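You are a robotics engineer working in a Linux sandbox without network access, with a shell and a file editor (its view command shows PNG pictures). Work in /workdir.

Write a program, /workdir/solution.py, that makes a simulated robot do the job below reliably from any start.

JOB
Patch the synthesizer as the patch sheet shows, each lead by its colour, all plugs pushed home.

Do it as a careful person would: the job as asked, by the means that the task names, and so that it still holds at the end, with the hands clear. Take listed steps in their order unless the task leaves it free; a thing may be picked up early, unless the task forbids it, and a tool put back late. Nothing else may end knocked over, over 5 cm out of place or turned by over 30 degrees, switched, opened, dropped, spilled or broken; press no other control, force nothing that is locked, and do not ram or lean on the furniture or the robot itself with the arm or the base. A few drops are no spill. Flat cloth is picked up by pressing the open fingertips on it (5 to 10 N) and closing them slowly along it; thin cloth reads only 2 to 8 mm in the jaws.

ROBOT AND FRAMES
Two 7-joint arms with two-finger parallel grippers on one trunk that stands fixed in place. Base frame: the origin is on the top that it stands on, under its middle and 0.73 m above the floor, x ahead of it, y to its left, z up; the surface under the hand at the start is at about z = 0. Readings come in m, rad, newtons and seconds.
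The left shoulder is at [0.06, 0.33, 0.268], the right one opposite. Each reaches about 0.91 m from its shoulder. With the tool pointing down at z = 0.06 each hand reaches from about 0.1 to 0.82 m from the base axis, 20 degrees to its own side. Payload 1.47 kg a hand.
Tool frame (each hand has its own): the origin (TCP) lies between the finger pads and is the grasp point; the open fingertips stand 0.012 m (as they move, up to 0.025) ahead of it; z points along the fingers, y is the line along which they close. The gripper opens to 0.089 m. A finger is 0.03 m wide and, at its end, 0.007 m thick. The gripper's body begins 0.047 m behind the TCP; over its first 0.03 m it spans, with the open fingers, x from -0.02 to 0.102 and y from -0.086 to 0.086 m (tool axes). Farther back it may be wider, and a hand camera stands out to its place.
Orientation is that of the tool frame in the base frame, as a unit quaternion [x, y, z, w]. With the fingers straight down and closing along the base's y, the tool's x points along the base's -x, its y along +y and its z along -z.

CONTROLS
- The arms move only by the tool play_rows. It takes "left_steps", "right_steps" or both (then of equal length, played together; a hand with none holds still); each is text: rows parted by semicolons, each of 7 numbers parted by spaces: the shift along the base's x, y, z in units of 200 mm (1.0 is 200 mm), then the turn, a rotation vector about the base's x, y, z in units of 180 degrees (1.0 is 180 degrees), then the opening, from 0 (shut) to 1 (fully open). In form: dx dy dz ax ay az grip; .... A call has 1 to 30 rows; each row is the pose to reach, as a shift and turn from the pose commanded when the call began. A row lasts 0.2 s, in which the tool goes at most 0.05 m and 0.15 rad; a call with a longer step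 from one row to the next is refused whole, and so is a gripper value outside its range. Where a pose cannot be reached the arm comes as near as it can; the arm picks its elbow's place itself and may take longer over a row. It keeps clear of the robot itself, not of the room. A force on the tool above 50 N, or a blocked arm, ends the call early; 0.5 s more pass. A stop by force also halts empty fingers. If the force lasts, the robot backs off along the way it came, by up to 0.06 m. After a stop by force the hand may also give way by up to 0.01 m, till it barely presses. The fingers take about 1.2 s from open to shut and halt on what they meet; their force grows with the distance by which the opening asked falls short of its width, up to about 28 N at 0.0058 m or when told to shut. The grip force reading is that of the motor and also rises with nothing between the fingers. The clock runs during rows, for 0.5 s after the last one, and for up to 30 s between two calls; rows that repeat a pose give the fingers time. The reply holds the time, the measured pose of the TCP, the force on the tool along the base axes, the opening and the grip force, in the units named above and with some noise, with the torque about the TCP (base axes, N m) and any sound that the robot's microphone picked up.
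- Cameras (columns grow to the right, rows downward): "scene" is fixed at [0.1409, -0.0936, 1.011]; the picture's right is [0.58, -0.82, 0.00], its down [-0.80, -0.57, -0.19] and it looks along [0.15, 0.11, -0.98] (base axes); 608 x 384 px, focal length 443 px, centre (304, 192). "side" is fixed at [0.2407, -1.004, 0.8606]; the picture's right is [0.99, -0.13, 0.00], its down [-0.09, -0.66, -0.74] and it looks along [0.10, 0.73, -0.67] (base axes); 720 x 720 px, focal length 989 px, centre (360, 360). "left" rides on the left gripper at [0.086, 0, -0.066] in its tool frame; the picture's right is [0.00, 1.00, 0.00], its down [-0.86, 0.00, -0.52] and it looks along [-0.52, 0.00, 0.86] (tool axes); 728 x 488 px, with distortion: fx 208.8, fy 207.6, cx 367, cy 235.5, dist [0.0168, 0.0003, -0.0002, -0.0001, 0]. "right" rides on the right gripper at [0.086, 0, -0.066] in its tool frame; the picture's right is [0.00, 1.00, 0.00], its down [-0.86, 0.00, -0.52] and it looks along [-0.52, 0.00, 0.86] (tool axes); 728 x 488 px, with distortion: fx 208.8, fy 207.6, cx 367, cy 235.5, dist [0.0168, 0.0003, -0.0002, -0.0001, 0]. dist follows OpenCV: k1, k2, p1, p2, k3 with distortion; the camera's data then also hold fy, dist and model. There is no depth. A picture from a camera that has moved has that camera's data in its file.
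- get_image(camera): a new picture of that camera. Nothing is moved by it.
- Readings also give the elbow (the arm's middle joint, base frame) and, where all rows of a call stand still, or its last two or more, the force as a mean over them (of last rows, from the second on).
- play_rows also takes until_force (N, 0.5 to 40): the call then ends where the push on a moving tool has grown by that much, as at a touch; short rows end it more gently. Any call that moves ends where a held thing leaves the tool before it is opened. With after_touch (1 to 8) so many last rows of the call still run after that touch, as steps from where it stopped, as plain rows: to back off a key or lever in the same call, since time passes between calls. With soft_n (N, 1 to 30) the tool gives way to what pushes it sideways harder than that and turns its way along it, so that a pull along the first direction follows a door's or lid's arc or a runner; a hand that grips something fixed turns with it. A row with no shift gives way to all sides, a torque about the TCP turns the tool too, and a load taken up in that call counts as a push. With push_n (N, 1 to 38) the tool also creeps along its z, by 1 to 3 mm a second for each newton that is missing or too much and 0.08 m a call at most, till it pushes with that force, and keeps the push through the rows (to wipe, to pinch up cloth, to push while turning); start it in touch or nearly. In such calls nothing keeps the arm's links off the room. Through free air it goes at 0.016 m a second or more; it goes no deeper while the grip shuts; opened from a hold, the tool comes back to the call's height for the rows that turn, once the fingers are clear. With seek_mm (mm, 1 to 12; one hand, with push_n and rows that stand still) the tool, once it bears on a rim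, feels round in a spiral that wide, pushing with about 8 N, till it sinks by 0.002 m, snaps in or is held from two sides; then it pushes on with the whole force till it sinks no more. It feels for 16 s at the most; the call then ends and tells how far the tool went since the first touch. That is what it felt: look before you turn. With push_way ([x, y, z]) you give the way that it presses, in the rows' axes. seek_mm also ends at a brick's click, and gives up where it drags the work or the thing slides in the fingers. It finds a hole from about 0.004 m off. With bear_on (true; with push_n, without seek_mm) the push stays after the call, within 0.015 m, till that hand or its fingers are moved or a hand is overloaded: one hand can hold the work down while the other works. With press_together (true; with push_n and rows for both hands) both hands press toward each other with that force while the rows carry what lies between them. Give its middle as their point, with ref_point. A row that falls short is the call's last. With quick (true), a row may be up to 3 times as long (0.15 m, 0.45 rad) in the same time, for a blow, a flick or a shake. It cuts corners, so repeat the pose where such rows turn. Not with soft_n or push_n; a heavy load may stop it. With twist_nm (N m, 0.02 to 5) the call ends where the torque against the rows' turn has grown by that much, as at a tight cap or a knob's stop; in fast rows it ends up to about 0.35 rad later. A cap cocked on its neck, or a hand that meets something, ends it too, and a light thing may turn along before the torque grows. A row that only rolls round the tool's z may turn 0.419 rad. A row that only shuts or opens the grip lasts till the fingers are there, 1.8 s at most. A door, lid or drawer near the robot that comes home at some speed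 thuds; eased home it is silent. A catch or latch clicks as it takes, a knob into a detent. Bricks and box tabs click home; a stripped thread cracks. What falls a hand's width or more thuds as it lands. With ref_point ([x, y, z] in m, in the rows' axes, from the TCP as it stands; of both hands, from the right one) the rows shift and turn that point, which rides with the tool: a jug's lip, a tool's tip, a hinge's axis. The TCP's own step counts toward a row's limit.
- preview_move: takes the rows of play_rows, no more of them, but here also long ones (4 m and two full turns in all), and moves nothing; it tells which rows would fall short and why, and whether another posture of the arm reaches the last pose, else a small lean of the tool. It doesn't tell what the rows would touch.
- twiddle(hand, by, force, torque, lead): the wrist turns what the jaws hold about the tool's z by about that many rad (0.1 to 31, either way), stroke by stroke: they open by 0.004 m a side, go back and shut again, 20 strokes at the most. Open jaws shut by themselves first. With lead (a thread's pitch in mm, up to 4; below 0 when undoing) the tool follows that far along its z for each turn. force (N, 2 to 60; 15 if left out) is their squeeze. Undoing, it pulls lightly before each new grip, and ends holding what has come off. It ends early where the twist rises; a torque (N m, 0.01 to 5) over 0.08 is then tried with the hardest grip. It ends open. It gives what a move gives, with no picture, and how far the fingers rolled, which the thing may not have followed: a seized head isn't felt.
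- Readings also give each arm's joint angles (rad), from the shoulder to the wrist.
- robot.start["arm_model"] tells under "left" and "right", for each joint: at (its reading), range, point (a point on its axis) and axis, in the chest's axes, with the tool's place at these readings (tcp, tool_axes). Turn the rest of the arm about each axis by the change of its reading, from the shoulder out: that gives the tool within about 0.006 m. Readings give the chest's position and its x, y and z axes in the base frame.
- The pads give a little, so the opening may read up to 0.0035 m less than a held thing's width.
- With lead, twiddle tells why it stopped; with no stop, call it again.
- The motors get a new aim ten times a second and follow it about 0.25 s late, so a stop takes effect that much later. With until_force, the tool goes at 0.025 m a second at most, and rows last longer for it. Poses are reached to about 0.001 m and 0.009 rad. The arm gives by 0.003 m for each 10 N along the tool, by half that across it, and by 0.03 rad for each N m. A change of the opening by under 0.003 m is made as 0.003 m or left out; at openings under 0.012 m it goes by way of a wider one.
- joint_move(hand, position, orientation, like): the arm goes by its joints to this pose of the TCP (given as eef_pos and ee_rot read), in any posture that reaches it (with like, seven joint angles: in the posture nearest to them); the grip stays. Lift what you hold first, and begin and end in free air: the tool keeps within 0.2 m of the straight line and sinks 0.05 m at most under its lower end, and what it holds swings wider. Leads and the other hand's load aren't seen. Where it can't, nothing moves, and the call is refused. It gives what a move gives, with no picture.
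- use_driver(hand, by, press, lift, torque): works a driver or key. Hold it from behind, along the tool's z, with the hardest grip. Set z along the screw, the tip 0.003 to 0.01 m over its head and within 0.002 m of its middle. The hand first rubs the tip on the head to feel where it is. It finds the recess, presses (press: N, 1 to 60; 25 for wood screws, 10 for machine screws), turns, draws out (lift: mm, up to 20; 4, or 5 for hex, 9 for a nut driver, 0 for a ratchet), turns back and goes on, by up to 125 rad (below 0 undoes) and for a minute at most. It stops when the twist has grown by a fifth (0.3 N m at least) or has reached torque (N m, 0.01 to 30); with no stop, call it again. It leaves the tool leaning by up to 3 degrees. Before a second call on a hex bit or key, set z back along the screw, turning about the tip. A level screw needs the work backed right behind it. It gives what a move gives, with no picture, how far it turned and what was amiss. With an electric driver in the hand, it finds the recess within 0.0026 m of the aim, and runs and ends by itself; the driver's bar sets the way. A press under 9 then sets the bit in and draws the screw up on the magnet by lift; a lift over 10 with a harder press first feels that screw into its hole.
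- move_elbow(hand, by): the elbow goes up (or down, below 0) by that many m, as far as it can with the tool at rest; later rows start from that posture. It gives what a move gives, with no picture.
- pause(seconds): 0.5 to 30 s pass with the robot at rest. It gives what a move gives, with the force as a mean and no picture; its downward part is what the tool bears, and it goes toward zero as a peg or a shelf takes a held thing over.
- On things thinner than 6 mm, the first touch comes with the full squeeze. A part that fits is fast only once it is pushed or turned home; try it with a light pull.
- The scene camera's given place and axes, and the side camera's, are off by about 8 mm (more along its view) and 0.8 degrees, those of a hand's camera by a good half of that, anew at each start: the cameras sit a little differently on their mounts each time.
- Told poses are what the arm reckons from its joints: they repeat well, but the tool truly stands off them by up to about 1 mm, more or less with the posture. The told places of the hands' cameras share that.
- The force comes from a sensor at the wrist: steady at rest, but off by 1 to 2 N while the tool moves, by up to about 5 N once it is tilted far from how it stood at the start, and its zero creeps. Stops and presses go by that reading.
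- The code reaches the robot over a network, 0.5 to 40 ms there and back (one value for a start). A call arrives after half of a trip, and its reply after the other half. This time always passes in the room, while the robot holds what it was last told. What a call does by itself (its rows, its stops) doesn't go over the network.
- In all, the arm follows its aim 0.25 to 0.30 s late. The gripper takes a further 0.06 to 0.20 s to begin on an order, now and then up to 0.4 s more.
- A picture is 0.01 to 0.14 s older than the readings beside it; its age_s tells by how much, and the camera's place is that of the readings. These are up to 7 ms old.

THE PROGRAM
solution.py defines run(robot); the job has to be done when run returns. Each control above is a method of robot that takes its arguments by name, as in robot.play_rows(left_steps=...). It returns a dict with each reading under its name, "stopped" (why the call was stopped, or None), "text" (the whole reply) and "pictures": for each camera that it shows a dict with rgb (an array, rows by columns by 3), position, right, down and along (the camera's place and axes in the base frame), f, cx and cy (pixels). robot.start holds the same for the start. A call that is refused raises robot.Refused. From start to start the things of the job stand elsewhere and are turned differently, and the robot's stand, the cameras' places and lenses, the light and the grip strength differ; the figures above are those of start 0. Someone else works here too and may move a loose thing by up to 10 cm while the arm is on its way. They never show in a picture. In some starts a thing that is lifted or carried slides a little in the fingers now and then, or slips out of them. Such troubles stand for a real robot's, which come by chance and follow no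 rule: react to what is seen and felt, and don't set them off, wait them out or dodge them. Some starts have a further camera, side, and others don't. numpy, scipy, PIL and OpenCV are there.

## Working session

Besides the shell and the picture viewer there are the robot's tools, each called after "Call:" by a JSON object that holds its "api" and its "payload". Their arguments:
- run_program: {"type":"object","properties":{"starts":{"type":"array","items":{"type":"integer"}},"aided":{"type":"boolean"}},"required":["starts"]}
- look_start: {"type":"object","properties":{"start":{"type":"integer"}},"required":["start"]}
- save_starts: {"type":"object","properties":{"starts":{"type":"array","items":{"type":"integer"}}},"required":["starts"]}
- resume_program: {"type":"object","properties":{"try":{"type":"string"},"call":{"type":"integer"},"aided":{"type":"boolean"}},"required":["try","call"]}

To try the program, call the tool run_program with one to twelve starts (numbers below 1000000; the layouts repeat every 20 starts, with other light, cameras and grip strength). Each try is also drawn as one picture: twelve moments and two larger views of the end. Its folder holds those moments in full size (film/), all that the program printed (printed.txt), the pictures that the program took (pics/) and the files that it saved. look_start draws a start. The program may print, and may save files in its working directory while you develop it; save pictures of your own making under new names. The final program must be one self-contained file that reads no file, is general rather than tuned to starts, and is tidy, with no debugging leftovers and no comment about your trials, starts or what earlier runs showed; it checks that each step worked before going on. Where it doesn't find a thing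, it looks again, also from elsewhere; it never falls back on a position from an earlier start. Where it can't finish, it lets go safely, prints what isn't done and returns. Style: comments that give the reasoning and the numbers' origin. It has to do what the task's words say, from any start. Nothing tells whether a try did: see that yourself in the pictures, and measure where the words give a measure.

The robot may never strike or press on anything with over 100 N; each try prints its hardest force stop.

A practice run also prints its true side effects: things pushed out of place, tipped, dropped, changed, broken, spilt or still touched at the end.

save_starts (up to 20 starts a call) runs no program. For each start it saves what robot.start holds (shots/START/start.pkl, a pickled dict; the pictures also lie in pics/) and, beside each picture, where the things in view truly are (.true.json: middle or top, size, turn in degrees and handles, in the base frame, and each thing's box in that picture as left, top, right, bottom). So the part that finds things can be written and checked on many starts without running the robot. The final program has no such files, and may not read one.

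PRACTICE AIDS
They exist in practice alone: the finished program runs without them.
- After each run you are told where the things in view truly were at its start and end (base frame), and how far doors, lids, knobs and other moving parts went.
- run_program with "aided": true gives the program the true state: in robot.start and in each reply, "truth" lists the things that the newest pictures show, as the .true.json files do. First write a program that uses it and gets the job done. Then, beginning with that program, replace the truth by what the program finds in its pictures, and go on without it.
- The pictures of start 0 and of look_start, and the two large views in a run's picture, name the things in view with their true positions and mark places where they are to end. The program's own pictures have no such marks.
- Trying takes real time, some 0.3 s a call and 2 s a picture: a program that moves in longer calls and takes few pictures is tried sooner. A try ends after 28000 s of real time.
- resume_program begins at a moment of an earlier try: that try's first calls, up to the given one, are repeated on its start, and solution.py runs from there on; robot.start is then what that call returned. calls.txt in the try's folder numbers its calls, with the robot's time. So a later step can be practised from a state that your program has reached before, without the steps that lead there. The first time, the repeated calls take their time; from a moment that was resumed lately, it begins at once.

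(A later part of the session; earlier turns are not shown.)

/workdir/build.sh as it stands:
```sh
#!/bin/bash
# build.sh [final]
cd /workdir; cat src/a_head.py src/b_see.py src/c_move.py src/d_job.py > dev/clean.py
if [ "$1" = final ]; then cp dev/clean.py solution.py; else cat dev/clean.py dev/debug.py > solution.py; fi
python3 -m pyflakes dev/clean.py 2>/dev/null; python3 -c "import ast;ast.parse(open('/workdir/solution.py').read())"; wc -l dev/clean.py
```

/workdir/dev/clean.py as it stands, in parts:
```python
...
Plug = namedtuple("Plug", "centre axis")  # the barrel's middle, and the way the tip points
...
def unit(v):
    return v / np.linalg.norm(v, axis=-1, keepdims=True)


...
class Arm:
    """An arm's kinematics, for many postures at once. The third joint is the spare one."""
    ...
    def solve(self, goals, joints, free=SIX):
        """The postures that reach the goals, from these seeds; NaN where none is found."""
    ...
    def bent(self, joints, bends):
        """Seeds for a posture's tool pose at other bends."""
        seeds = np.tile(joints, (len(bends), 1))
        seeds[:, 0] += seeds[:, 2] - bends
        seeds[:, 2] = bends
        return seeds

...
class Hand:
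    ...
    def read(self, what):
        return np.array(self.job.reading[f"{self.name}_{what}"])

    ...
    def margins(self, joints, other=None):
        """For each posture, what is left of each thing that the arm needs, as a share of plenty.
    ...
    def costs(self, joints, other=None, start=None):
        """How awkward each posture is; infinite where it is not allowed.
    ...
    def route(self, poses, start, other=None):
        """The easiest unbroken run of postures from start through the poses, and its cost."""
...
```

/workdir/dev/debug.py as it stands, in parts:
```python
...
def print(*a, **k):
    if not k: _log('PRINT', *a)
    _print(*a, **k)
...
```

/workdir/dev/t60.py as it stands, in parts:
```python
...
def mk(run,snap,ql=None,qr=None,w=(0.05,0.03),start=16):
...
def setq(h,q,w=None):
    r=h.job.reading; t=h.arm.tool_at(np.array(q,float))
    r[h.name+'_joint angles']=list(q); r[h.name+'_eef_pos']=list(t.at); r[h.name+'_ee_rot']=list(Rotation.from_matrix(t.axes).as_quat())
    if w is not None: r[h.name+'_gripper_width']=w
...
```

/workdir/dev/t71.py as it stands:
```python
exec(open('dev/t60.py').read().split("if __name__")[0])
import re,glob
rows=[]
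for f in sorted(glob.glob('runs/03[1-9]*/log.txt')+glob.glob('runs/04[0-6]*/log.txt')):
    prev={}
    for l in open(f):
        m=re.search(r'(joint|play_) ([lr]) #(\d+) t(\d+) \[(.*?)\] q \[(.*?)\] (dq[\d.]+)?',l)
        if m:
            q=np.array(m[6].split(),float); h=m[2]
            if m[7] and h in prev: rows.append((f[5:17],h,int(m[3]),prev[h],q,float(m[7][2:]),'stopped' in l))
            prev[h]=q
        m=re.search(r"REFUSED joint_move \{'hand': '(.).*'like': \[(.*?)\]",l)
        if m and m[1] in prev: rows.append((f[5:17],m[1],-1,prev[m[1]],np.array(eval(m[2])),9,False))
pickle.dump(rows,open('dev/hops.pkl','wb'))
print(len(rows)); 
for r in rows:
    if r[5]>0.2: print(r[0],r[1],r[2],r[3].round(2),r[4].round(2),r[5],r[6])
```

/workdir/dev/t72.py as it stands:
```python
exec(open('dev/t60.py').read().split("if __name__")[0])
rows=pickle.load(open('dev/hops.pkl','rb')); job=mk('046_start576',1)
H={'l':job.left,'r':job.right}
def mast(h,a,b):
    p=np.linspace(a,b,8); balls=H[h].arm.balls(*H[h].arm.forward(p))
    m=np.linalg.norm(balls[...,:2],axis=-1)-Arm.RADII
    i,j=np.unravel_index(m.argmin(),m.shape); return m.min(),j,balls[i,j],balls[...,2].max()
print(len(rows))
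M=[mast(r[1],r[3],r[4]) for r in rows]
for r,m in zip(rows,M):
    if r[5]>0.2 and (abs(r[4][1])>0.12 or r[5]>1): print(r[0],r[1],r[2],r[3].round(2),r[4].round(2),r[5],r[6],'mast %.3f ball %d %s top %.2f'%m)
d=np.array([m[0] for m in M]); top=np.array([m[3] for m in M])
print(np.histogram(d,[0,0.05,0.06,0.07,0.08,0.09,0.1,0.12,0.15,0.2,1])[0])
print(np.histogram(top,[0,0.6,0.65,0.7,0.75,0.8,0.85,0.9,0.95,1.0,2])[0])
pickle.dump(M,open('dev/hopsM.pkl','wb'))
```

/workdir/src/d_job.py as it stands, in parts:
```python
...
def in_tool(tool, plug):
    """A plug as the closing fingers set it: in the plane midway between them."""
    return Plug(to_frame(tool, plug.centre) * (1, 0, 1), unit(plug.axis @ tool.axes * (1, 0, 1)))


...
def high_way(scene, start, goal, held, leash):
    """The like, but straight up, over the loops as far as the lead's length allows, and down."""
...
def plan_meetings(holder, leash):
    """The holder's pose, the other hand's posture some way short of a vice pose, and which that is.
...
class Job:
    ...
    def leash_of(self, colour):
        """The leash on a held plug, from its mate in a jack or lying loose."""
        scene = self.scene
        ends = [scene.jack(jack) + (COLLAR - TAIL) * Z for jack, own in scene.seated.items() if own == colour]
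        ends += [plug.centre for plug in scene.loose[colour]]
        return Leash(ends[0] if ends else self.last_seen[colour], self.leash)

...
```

```bash
cd /workdir && cat > dev/t76.py <<'EOF'
exec(open('dev/t60.py').read().split("if __name__")[0])
for run,snap,hn,q,c,ax,col in (('053_start687',5,'right',[0.99,0.49,0.26,2.0,-0.17,0.73,-1.64],[0.2173,0.1624,0.0173],[-0.972,0.129,-0.198],'blue'),('053_start690',9,'left',[1.24,0.76,0.04,1.5,-0.44,1.01,-1.34],[0.2899,-0.2312,0.0166],[-0.955,-0.274,-0.118],'yellow')):
    job=mk(run,snap); h=getattr(job,hn); setq(h,q,0.0152); ax=unit(np.array(ax))
    h.held=in_tool(h.pose,Plug(np.array(c)-0.0085*ax,ax)); job.scene.loose[col]=[]
    for top in (0.79,2):
        Arm.TOP=top
        ms=plan_meetings(h,job.leash_of(col)); print(run,top,len(ms))
        for m in ms[:3]:
            poses=high_way(job.scene,h.pose,m[0],h.held,job.leash_of(col))[0]
            path,cost=h.route(poses,h.joints); print('  cost',cost,len(poses))
        seeds=h.arm.bent(h.joints,Arm.BENDS)
        for k,p in enumerate(poses):
            L=h.arm.solve(p,seeds); seeds=np.where(np.isfinite(L),L,seeds)
            c_=h.costs(L,start=h.joints)
            if np.isinf(c_).all():
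                ok=np.isfinite(L).all(axis=1); print('  blocked at',k,p.at); print(h.margins(L[ok]).round(1)); break
EOF
python3 dev/t76.py
```

```text
053_start687 0.79 30
  cost 0.36252317723009364 30
  cost 0.365123299991377 29
  cost 0.33375279779496275 32
053_start687 2 30
  cost 0.36252317723009364 30
  cost 0.365123299991377 29
  cost 0.33375279779496275 32
053_start690 0.79 30
  cost inf 29
  cost inf 28
  cost inf 32
  blocked at 10 [ 0.303 -0.231  0.316]
[[ 6.5  6.9 -0.9 12.   1.8 -0.   6.   0.8  6.7  5.6]
 [ 6.3  7.  -0.2 11.9  1.8 -0.   6.   0.9  7.1  5.5]
 [ 6.2  6.9  0.5 11.7  1.8 -0.   6.   0.9  7.4  5.6]
 [ 6.1  6.9  1.2 11.5  1.8 -0.   6.   0.9  7.5  5.5]
 [ 6.   6.8  1.8 11.3  1.8 -0.   5.9  0.9  7.4  5.5]
 [ 6.   6.6  2.2 11.1  1.8 -0.   5.8  0.8  7.1  5.5]
 [ 6.   6.4  2.7 11.   1.8 -0.   5.7  0.8  6.8  5.5]]
053_start690 2 30
  cost inf 29
  cost inf 28
  cost inf 32
  blocked at 10 [ 0.303 -0.231  0.316]
[[ 6.5  6.9 -0.9 12.   1.8 -0.   6.   0.8  6.7 35.9]
 [ 6.3  7.  -0.2 11.9  1.8 -0.   6.   0.9  7.1 35.8]
 [ 6.2  6.9  0.5 11.7  1.8 -0.   6.   0.9  7.4 35.8]
 [ 6.1  6.9  1.2 11.5  1.8 -0.   6.   0.9  7.5 35.8]
 [ 6.   6.8  1.8 11.3  1.8 -0.   5.9  0.9  7.4 35.8]
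 [ 6.   6.6  2.2 11.1  1.8 -0.   5.8  0.8  7.1 35.8]
 [ 6.   6.4  2.7 11.   1.8 -0.   5.7  0.8  6.8 35.7]]
```

```bash
cd /workdir && grep -l Traceback runs/0[3-5]*/log.txt; grep -h "held back by a cord\|touched something\|REFUSED" runs/053*/log.txt | cut -c1-150; grep -c "dq[1-9]" runs/053*/log.txt | grep -v ":0"; sed -n 62,125p src/b_see.py
```

```text
[  30]   REFUSED joint_move {'hand': 'left', 'position': [0.17507041259347675, -0.17830251068008457, 0.2201601807724589], 'orientation': [-0.322796437
    def gripper_mask(self):
        mask = np.zeros(self.grey.shape, np.uint8)
        mask[390:] = 1  # the camera's own gripper body fills the last rows
        for pose, opening in self.grippers:
            for box in gripper_boxes(opening):
                pixels, depth = self.project(to_world(pose, box_corners(box)))
                if depth.min() > 0.03:
                    cv2.fillConvexPoly(mask, cv2.convexHull(np.rint(pixels).astype(np.int32)), 1)
        return cv2.dilate(mask, np.ones((5, 5), np.uint8)) > 0

    def shows(self, points):
        return ~self.lookup(self.covered, points, True)

    def lead_hides(self, point, radius):
        """Whether a lead lies across a level disc round a point."""
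        disc = point + radius * np.array([0 * X, X, -X, Y, -Y])
        return any(self.lookup(self.mask(colour), disc).max() > 0.5 for colour in COLOURS)

    def mask(self, colour):
        """How much of each pixel has a lead's colour, from 0 to 1."""
        if colour not in self.masks:
            rgb = cv2.GaussianBlur(self.rgb * self.camera.gains.astype(np.float32), (0, 0), 0.6)
            hue, saturation, value = cv2.split(cv2.cvtColor(rgb, cv2.COLOR_RGB2HSV))
            saturation *= value / (value + 6)  # grain alone gives dark pixels a colour
            for name, (own, tolerance, least) in COLOURS.items():
                off = np.abs((hue - own + 180) % 360 - 180)
                self.masks[name] = (np.clip((tolerance - off) / 6 + 0.5, 0, 1)
                                    * np.clip((saturation - least) / 0.2 + 0.5, 0, 1))
        return self.masks[colour]


def balance_white(view, synth):
    """The board is a neutral grey, and the median passes over what lies on it."""
    spots = np.array([(x, y, BOARD_Z) for x in np.arange(-0.145, 0.15, 0.005)
                      for y in np.arange(-0.35, 0.35, 0.005) if x < -0.125 or abs(y) > 0.24])
    spots = to_world(synth, spots)
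    spots = spots[view.shows(spots)]
    if len(spots) < 100:
        raise Trouble("too little of the board is in view")
    grey = np.median(view.lookup(view.rgb, spots), axis=0)
    view.camera.gains = grey.mean() / grey


def ring_scores(image, step):
    """Normalised correlation of a rectified picture with a jack's ring."""
    reach = int(0.0115 / step)
    r = np.hypot(*np.mgrid[-reach:reach + 1, -reach:reach + 1]) * step
    window = (r < 0.0115).astype(np.float32)
    window /= window.sum()
    ring = np.clip(np.minimum(r - RING[0], RING[1] - r) / 0.001 + 0.5, 0, 1)
    ring -= np.sum(ring * window)
    ring /= np.sqrt(np.sum(ring ** 2 * window))
    spread = cv2.filter2D(image ** 2, -1, window) - cv2.filter2D(image, -1, window) ** 2
    # The floor under the spread keeps the grain on a plain surface from scoring.
    return cv2.filter2D(image, -1, ring * window) / np.sqrt(np.maximum(spread, 0) + 9)


def find_panel(view, jacks):
    """Search the whole picture for these jacks' rings: the mean score, and the frame."""
    step = 0.0015
    xs, ys = np.arange(0.0, 0.7, step), np.arange(-0.5, 0.5, step)
    flat = view.rectify(view.grey, Pose(np.zeros(3), np.eye(3)), xs, ys, PANEL_Z)
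    # The blur and widening allow for a camera that is not yet calibrated.
    scores = cv2.dilate(np.maximum(ring_scores(flat, step), 0), np.ones((3, 3), np.uint8))
```

```bash
cd /workdir && sed -n 192,480p src/b_see.py
```

```text
    return frame(fit.x), fit.cost / len(fit.fun)


def sheet_points(across, up):
    """Points on the paper in the sheet's frame, which lies at the middle of its lower edge."""
    across, up = np.broadcast_arrays(across, up)
    lean = np.radians(SHEET_LEAN)
    return np.stack([up * np.cos(lean), across, up * np.sin(lean)], axis=-1)


def read_sheet(view, synth):
    """The sheet's frame and, for each colour, the two jacks that the sheet draws in it."""
    across = np.array([(2.5 - column) * SHEET_PITCH for _, column in JACKS])
    up = np.array([SHEET_ROWS[row] for row, _ in JACKS])
    rgb = view.rgb * view.camera.gains.astype(np.float32)
    darkest = cv2.GaussianBlur(rgb.min(axis=2), (0, 0), 1.2)
    ink = 1 - darkest / (cv2.dilate(darkest, np.ones((25, 25), np.uint8)) + 1)
    ink[view.covered] = 0

    def inked(places, axes, dy, dup):
        return view.lookup(ink, places[:, None] + sheet_points(across + dy, up + dup) @ axes.T)

    def search(middle, yaws, reach, step):
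        """Every jack is drawn as a dot with bare paper beside it, below the header strip."""
        span = np.arange(-reach, reach + step / 2, step)
        places = middle + np.array(list(itertools.product(span, span, [0])))
        best = (-np.inf, None, None)
        for yaw in yaws:
            axes = turn(Z, yaw)
            dots = sum(inked(places, axes, dy, dup) for dy, dup in
                       ((0.004, 0), (-0.004, 0), (0, 0.004), (0, -0.004))) / 4
            paper = sum(inked(places, axes, dy, dup) for dy, dup in
                        ((0.017, 0), (-0.017, 0), (0.006, -0.014), (-0.006, -0.014))) / 4
            header = inked(places, axes, 0.026, SHEET_HEADER - up)
            scores = np.minimum(dots - paper, 0.5).mean(axis=1) + 0.2 * header.mean(axis=1)
            if scores.max() > best[0]:
                best = (scores.max(), places[scores.argmax()], yaw)
        return best[1:]

    # The sheet stands somewhere behind the board.
    place, yaw = search(to_world(synth, 0.24 * X), range(-24, 25, 4), 0.16, 0.005)
    place, yaw = search(place, yaw + np.arange(-3, 4), 0.008, 0.001)
    sheet = Pose(place, turn(Z, yaw))

    disc = np.array([(dy, dup) for dy in np.linspace(-0.006, 0.006, 7)
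                     for dup in np.linspace(-0.005, 0.005, 7)])
    spots = to_world(sheet, sheet_points(across[:, None] + disc[:, 0], up[:, None] + disc[:, 1]))
    if not view.shows(spots).all():
        raise Trouble("part of the sheet is hidden")
    patch = {}
    for colour in COLOURS:
        filled = view.lookup(view.mask(colour), spots).mean(axis=1)
        patch[colour] = [jack for jack, share in zip(JACKS, filled) if share > 0.55]
        if sorted(row for row, _ in patch[colour]) != ["IN", "OUT"]:
            raise Trouble(f"the sheet's {colour} lead is not clear")
    return sheet, patch


def plug_outline(eye, rays, centres, axes):
    """For each plug and ray: how far the ray passes outside the plug's coloured part, and
    where along the plug it passes."""
    offsets = centres - eye
    cos = axes @ rays.T
    sin = np.sqrt(np.maximum(1 - cos ** 2, 1e-4))
    across = np.abs(np.cross(axes, offsets) @ rays.T) / sin
    along = (cos * (offsets @ rays.T) - np.sum(offsets * axes, axis=1)[:, None]) / sin ** 2

    def cylinder(start, end, radius):
        cap = np.sqrt(np.maximum(radius ** 2 - across ** 2, 0)) * np.abs(cos)
        return np.maximum(across - radius, np.maximum(start - along, along - end) * sin - cap)

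    sleeve = np.interp(along, (TAIL, SHOULDER), (0.0028, 0.0043))
    coloured = np.minimum(cylinder(SHOULDER, -SHOULDER, BARREL_RADIUS),
                          cylinder(TAIL - 0.004, SHOULDER, sleeve))
    metal = np.minimum(cylinder(-SHOULDER, COLLAR, 0.006), cylinder(COLLAR, TIP, PIN_RADIUS))
    return np.where(cos < 0, np.maximum(coloured, -metal), coloured), along


def behind_case(synth, eye, points):
    """Whether the synthesizer stands between the eye and each point."""
    start = to_frame(synth, eye)
    way = to_frame(synth, points) - start
    case = np.array(CASE) + [[-0.003, -0.003, 0], [0.003, 0.003, 0.005]]  # with cheeks and doubt
    ends = (case[:, None] - start) / np.where(way == 0, 1e-9, way)
    enter, leave = ends.min(axis=0).max(axis=-1), ends.max(axis=0).min(axis=-1)
    return (enter < leave) & (enter < 1) & (leave > 0)


class Evidence:
    """The pixels of one view round a point, to compare with the outline of a plug."""

    def __init__(self, view, colour, synth, centre, mate=None):
        self.eye = view.at
        self.range = np.linalg.norm(centre - view.at)
        pixels = view.project(centre + box_corners(((-0.03,) * 3, (0.03,) * 3)))[0]
        low = np.maximum(pixels.min(axis=0).astype(int), 0)
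        high = np.minimum(pixels.max(axis=0).astype(int), (view.width, view.height))
        stride = 2 if self.range < 0.14 else 1
        u, v = (a.ravel() for a in np.meshgrid(*map(np.arange, low, high, (stride, stride))))
        self.pixel = self.range / view.focal[0]
        self.rays = view.rays(np.column_stack([u, v])) if len(u) else np.zeros((0, 3))
        self.seen = view.mask(colour)[v, u]
        # Where something else may be in front, the lack of colour tells nothing.
        others = sum(view.mask(other)[v, u] for other in COLOURS if other != colour)
        self.hidden = (view.covered[v, u] | (others > 0.3)
                       | behind_case(synth, view.at, view.at + self.rays * (self.range - 0.01)))
        self.keep(np.linalg.norm(np.cross(self.rays, centre - view.at), axis=1) < 0.038)
        if mate is not None:  # nor does the colour of the lead's other plug
            self.keep(next(self.outline(mate)) > 0.5 * self.pixel)

    def keep(self, chosen):
        self.rays, self.seen, self.hidden = self.rays[chosen], self.seen[chosen], self.hidden[chosen]

    def thinned(self):
        """Some 700 pixels are enough for a coarse search."""
        self.keep(slice(None, None, len(self.rays) // 700 + 1))
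        return self

    def outline(self, plug):
        return (a[0] for a in plug_outline(self.eye, self.rays, plug.centre[None], plug.axis[None]))

    def misses(self, outside, blur):
        """The colour that the outline predicts, less the colour seen."""
        miss = 0.5 - 0.5 * np.tanh(outside / blur) - self.seen
        return np.where(self.hidden, np.minimum(miss, 0), miss)

    def match(self, plug):
        """The share of the plug in plain view, and how well the colour fills just that outline."""
        outside, along = self.outline(plug)
        inside = outside < -0.6 * self.pixel
        border = (outside > self.pixel) & (outside < self.pixel + 0.004) & (along > TAIL)
        plain = inside & (~self.hidden | (self.seen > 0.5))
        if plain.sum() < 8 or not border.any():
            return 0.0, 0.0
        return plain.sum() / inside.sum(), self.seen[plain].mean() - self.seen[border].mean()


def fit_plug(views, colour, synth, plug, mate=None):
    """Refine a plug's pose on its outline in the views. Gives the pose and each view's match."""
    first = plug
    # One view cannot tell depth, so there the plug keeps its height and its slope.
    stiffness = np.array([1, 1, 1 if len(views) > 1 else 400])
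    for blur in (0.0022, 0.0):
        evidence = [Evidence(view, colour, synth, plug.centre, mate) for view in views]
        for item in evidence:
            outside, along = item.outline(plug)
            item.keep((outside < 0.005 + 2 * blur) & (along > TAIL))
        base, sideways = plug, np.linalg.svd(plug.axis[None])[2][1:]

        def moved(values):
            return Plug(base.centre + 0.001 * values[:3],
                        unit(base.axis + 0.05 * values[3:5] @ sideways))

        def misses(values):
            trial = moved(values)
            # A threshold makes an outline a little too wide or narrow: one value for each view.
            parts = [item.misses(next(item.outline(trial)) + 0.5 * item.pixel * bias,
                                 max(blur, item.pixel)) for item, bias in zip(evidence, values[5:])]
            return np.concatenate(parts + [0.3 * values[5:],
                                           25 * stiffness * (trial.centre - first.centre),
                                           0.7 * stiffness * (trial.axis - first.axis)])

        plug = moved(least_squares(misses, np.zeros(5 + len(views)), loss="soft_l1", f_scale=0.3,
                                   ftol=1e-4, max_nfev=25).x)
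    return plug, np.array([Evidence(view, colour, synth, plug.centre, mate).match(plug)
                           for view in views])


def is_plug(matches, views_needed=2):
    """Whether enough views show the plug plainly, and none that could see it speaks against it."""
    plain = matches[matches[:, 0] > 0.35, 1]
    return len(plain) >= views_needed and plain.min() > 0.42 and plain.mean() > 0.58


def presence(views, colour, synth, plug):
    """How well the views bear out a plug at just this pose: over 0.5 if it is there, under 0.15
    if it is not, and 1 if it is hidden from them all."""
    matches = [Evidence(view, colour, synth, plug.centre).match(plug) for view in views]
    return np.median([match for share, match in matches if share > 0.35] or 1)


def guess_plug(views, colour, synth, point):
    """The pose near a point whose outline best fills the colour, from all directions."""
    count = np.arange(160)
    z, spin = 1 - (count + 0.5) / 80, count * np.pi * (3 - np.sqrt(5))  # an even spiral
    ways = np.column_stack([np.sqrt(1 - z * z) * np.cos(spin), np.sqrt(1 - z * z) * np.sin(spin), z])
    axes = np.tile(ways, (5, 1))
    centres = point + axes * np.repeat(np.linspace(-0.010, 0.010, 5), len(ways))[:, None]
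    costs = np.zeros(len(axes))
    for view in views:
        item = Evidence(view, colour, synth, point).thinned()
        if len(item.rays):
            outside = plug_outline(item.eye, item.rays, centres, axes)[0]
            costs += np.mean(item.misses(outside, 0.002) ** 2, axis=1)
    return Plug(centres[costs.argmin()], axes[costs.argmin()])


def thick_spots(views, colour, wanted):
    """The likeliest places for a barrel, of those that wanted allows. It is three times as thick
    as its cord, so it lies where every view shows thick colour."""
    thickness = []
    for view in views:
        solid = cv2.morphologyEx((view.mask(colour) > 0.5).astype(np.uint8), cv2.MORPH_CLOSE,
                                 np.ones((3, 3), np.uint8))
        thickness.append(cv2.distanceTransform(solid, cv2.DIST_L2, 5))
    candidates = []
    for view, thick in zip(views, thickness):
        smooth = cv2.GaussianBlur(thick, (0, 0), 1.5)
        v, u = np.nonzero((smooth == cv2.dilate(smooth, np.ones((11, 11), np.uint8))) & (thick > 2.5))
        for ray in view.rays(np.column_stack([u, v])) if len(u) else ():
            points = view.at + ray * np.arange(0.08, 0.6, 0.002)[:, None]
            points = points[wanted(points)]
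            radii = np.array([other.lookup(image, points) * other.project(points)[1] / other.focal[0]
                              for other, image in zip(views, thickness)])
            score = np.sort(np.where(radii < 0.013, np.minimum(radii, BARREL_RADIUS), 0), axis=0)
            if len(points) and score[-2].max() > 0.004:
                best = (score[-2] + 0.5 * score.sum(axis=0)).argmax()
                candidates.append((score[-2, best], points[best]))
    spots = []
    for _, point in sorted(candidates, key=lambda candidate: -candidate[0]):
        if all(np.linalg.norm(point - other) > 0.012 for other in spots):
            spots.append(point)
    return spots[:10]


def find_plugs(views, colour, synth, spots, wanted):
    """The plugs at these spots that two or more views agree on, best first."""
    found = []
    for spot in spots:
        plug, matches = fit_plug(views, colour, synth, guess_plug(views, colour, synth, spot))
        if is_plug(matches) and wanted(plug.centre[None])[0]:
            found.append((np.sum(matches[:, 0] * matches[:, 1]), plug))
    plugs = []
    for _, plug in sorted(found, key=lambda entry: -entry[0]):
        # Lines of sight to two different plugs also cross: a blob can serve only one plug.
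        sights = [(view.at, view.at + unit(plug.centre - view.at)) for view in views]
        if not any(segment_distance(plug_points(other, SHOULDER, COLLAR), *sight).min() < 0.006
                   for other in plugs for sight in sights):
            plugs.append(plug)
    return plugs


def find_pair(views, colour, synth, point):
    """A lead's two plugs, if they lie level round a point and so close that they show as one."""
    span = np.arange(-0.02, 0.021, 0.004)
    places = point + np.array(list(itertools.product(span, span, [0])))
    ways = np.array([turn(Z, yaw) @ X for yaw in range(0, 360, 10)])
    centres, axes = np.repeat(places, len(ways), axis=0), np.tile(ways, (len(places), 1))
    evidence = [Evidence(view, colour, synth, point).thinned() for view in views]
    covers = np.hstack([plug_outline(item.eye, item.rays, centres, axes)[0] < 0 for item in evidence])
    # An outline gains by each coloured pixel and loses by each bare one; a pair counts each once.
    worth = np.concatenate([np.where(item.hidden, item.seen, 2 * item.seen - 1) for item in evidence])
    alone = covers @ worth
    best = np.argsort(-alone)[:400]
    together = alone[best] + alone[best, None] - (covers[best] * worth) @ covers[best].T
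    a, b = (Plug(centres[best[i]], axes[best[i]])
            for i in np.unravel_index(together.argmax(), together.shape))
    for _ in range(2):
        a, of_a = fit_plug(views, colour, synth, a, b)
        b, of_b = fit_plug(views, colour, synth, b, a)
    apart = np.linalg.norm(a.centre - b.centre) > 2 * BARREL_RADIUS - 0.002
    return [a, b] if apart and is_plug(of_a) and is_plug(of_b) else []
```

```bash
cd /workdir && ./build.sh final && grep -n -i "#.*\(start\b\|trial\|earlier\|test\|debug\|run\b\|was \|were \)" solution.py | cut -c1-170; grep -n "open(\|pickle\|truth\|time\." solution.py; python3 - <<'EOF'
import ast,re
s=open('solution.py').read(); t=ast.parse(s)
names=[n.name for n in ast.walk(t) if isinstance(n,(ast.FunctionDef,ast.ClassDef))]+[x.id for n in t.body if isinstance(n,ast.Assign) for tt in n.targets for x in ast.walk(tt) if isinstance(x,ast.Name)]
print([n for n in names if len(re.findall(r'\b'+n+r'\b',s))<2])
EOF
awk 'length>110' solution.py; sed -n '/def draw_back/,/def glide/p' solution.py; sed -i "s/^for f in sorted.*/for f in sorted(glob.glob('runs\/053*\/log.txt')):/" dev/t71.py; python3 dev/t71.py > /dev/null; python3 dev/t72.py | cut -c1-200
```

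```text
2223 dev/clean.py
31:# was measured, as the synthesizer may stand a little off its usual place on the bench.
665:        self.failed_grips = []  # where the fingertips were in the grips that came to nothing
746:    # The arm's shape was carved from its silhouettes. Balls stand for the upper arm, the elbow (2),
884:        self.span = 0.0          # the opening that was read on that plug
1283:# openings to come down with, and the least and greatest opening once the fingers are closed.
1529:        self.proud = []         # those, and the jacks whose plugs were seen not to be home
1531:        self.doubtful = False   # whether a plug that was put in may have come out again
1606:            # Were the rings all named one column off, an end column would be missing from them.
1676:        # The sheet's coloured marks would pass for plugs, were places close before it allowed.
[]
    def draw_back(self):
        """Draw the open hand back from a pin, farther than a lead's slack would last. A cord that
        runs between the fingers catches behind a pad, and comes off once that has stepped aside."""
        clear = backed(self.pose, 0.025)
        for aside in (0, 0.05, -0.05, 0.1, -0.1):
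            start = Pose(clear.at + aside * clear.axes[:, 1], clear.axes)
            ways = (through([self.pose, start, backed(start, by)]) for by in (0.12, 0.08, 0.045))
            poses = next((way for way in ways if np.isfinite(self.route(way, self.joints)[1])), None)
            if poses and self.creep(poses, 3, len(poses) - (aside == 0)):
                return
            print(f"The {self.name} hand is held back by a cord.")
            self.grip(0.089)
        raise Trouble(f"the {self.name} hand cannot get free of a cord")

    def glide(self, goal, pivot=np.zeros(3)):
5470
053_start682 l -1 [ 1.13  0.01  0.12  2.12  0.04  0.8  -1.16] [ 0.67 -0.04  0.66  2.21  0.11  0.63 -1.22] 9 False mast 0.088 ball 6 [0.117 0.073 0.503] top 0.58
[  53   19   20   62  110  113  264  417 1159 3253]
[1956 1901  596 1017    0    0    0    0    0    0]
```

```bash
cd /workdir; wc -l solution.py; python -c "import ast;ast.parse(open('solution.py').read())"; cp solution.py dev/final_1.py; sed -n 1,120p solution.py
```

```text
2223 solution.py
"""Patch a desktop synthesizer as its patch sheet shows.

The hand cameras find the panel, calibrate themselves on its jack rings and read the sheet.
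A lead's first plug is taken by its barrel with the hand leaning over the cord, so that it can be
stood upright over its jack. A plug that lies too awkwardly for that, as the second one mostly
does, is taken as it lies; the other hand then holds its pin while the fingers swing in line
with it. The tip feels for the jack, and the plug is pushed until it is heard to snap home.
At the end the cameras check that every plug stands in its jack at the height of home.

Lengths are in metres, forces in newtons, and angles in degrees except for the joints'.
"""
import contextlib
import functools
import itertools
from collections import namedtuple

import cv2
import numpy as np
from scipy.optimize import least_squares
from scipy.spatial.transform import Rotation

X, Y, Z = np.eye(3)
RANDOM = np.random.default_rng(0)
DOWN = np.diag([-1.0, 1.0, -1.0])  # the tool's axes with the fingers straight down

# The things, as measured in rectified pictures. The synthesizer's frame has its origin on the
# bench under the middle of the case, with x away from the robot and y to the left.
BOARD_Z, PANEL_Z = 0.009, 0.0665
BOARD = ((-0.160, -0.370, -0.1), (0.160, 0.370, BOARD_Z))
# Where the wall at the bench's left end gives way to a doorway. It is put 13 mm nearer than it
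# was measured, as the synthesizer may stand a little off its usual place on the bench.
DOORPOST = (-0.26, 0.495, 0)
NEAREST_WALL = 0.42  # the y of a wall that just leaves room for the left shoulder
ROOM_DEPTH = 0.62    # from the doorpost to the framed boards on the wall behind the bench
CASE = ((-0.098, -0.164, -0.1), (0.098, 0.164, PANEL_Z))
CHEEKS = (((-0.098, 0.150, -0.1), (0.098, 0.164, 0.070)),
          ((-0.098, -0.164, -0.1), (0.098, -0.150, 0.070)))
KNOBS = ((0.036, -0.137, 0.0), (0.060, 0.137, 0.081))
ROWS = {"OUT": -0.006, "IN": -0.061}
JACKS = {(row, column): np.array([x, 0.125 - 0.05 * column, PANEL_Z])
         for row, x in ROWS.items() for column in range(6)}
RING = (0.0040, 0.0086)  # inner and outer radius of the bright ring round a jack

# The sheet leans back by 60 degrees and draws the six modules in the panel's own order.
SHEET_WIDTH, SHEET_LENGTH, SHEET_LEAN = 0.42, 0.304, 60
SHEET_PITCH, SHEET_ROWS, SHEET_HEADER = 0.0645, {"OUT": 0.1746, "IN": 0.124}, 0.254

# A plug, along its axis from the middle of its coloured barrel toward the tip.
TAIL, SHOULDER, COLLAR, TIP = -0.0305, -0.0165, 0.0185, 0.0485
BARREL_RADIUS, PIN_RADIUS = 0.0075, 0.0032
HOME_Z = PANEL_Z + COLLAR  # the barrel's middle once the collar is down on the jack
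# Most cords of seated plugs arch up to 0.17 m, but between two plugs a loop can stand 0.28 m high.
OVER_PLUGS, OVER_CORDS, OVER_LOOPS = 0.125, 0.195, 0.285
# How far apart a lead's two tails may be taken: its 0.42 m, less the bends round the fingers.
LEASH = 0.32
TUG = 3.5  # over the force reading's noise in motion, and a third of what drags the synthesizer

# Each lead's hue with its tolerance, and the saturation that tells it from the most similar
# things near by (the wall and the board's rim for yellow, the bench mat for green). In the
# hand's shadow the light is warmer, which takes green down to a hue of about 104.
COLOURS = {"red": (358, 14, 0.47), "yellow": (49, 11, 0.54),
           "green": (126, 31, 0.42), "blue": (226, 24, 0.40)}

Plug = namedtuple("Plug", "centre axis")  # the barrel's middle, and the way the tip points
Pose = namedtuple("Pose", "at axes")      # a frame's origin and its axes as columns

# A hand camera's nominal place in its tool frame (right, down and along as columns).
CAMERA = Pose(np.array([0.086, 0, -0.066]),
              np.array([[0, 1, 0], [-0.856, 0, -0.517], [-0.517, 0, 0.856]]).T)


class Trouble(Exception):
    """A step did not work; the caller may look again and retry."""


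class Refusal(Trouble):
    """The robot would not make a move, and has stayed where it was."""


def unit(v):
    return v / np.linalg.norm(v, axis=-1, keepdims=True)


def turn(axis, degrees):
    return Rotation.from_rotvec(np.radians(degrees) * unit(np.asarray(axis, float))).as_matrix()


def angle_between(a, b):
    return np.degrees(np.arccos(np.clip(np.sum(unit(a) * unit(b), axis=-1), -1, 1)))


def turn_between(a, b):
    """The rotation vector (rad) that takes the axes a to the axes b."""
    return Rotation.from_matrix(b @ a.T).as_rotvec()


def to_world(frame, points):
    return np.asarray(points) @ frame.axes.T + frame.at


def to_frame(frame, points):
    return (np.asarray(points) - frame.at) @ frame.axes


def box_corners(box):
    return np.array(list(itertools.product(*zip(*box))))


def box_distance(points, box):
    low, high = np.array(box)
    beyond = np.maximum(low - points, points - high)
    return np.linalg.norm(np.maximum(beyond, 0), axis=-1) + np.minimum(beyond.max(axis=-1), 0)


def segment_distance(points, a, b):
    share = np.clip((points - a) @ (b - a) / np.sum((b - a) ** 2), 0, 1)
    return np.linalg.norm(points - a - share[..., None] * (b - a), axis=-1)


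def plug_points(plug, start=TAIL, end=TIP):
```

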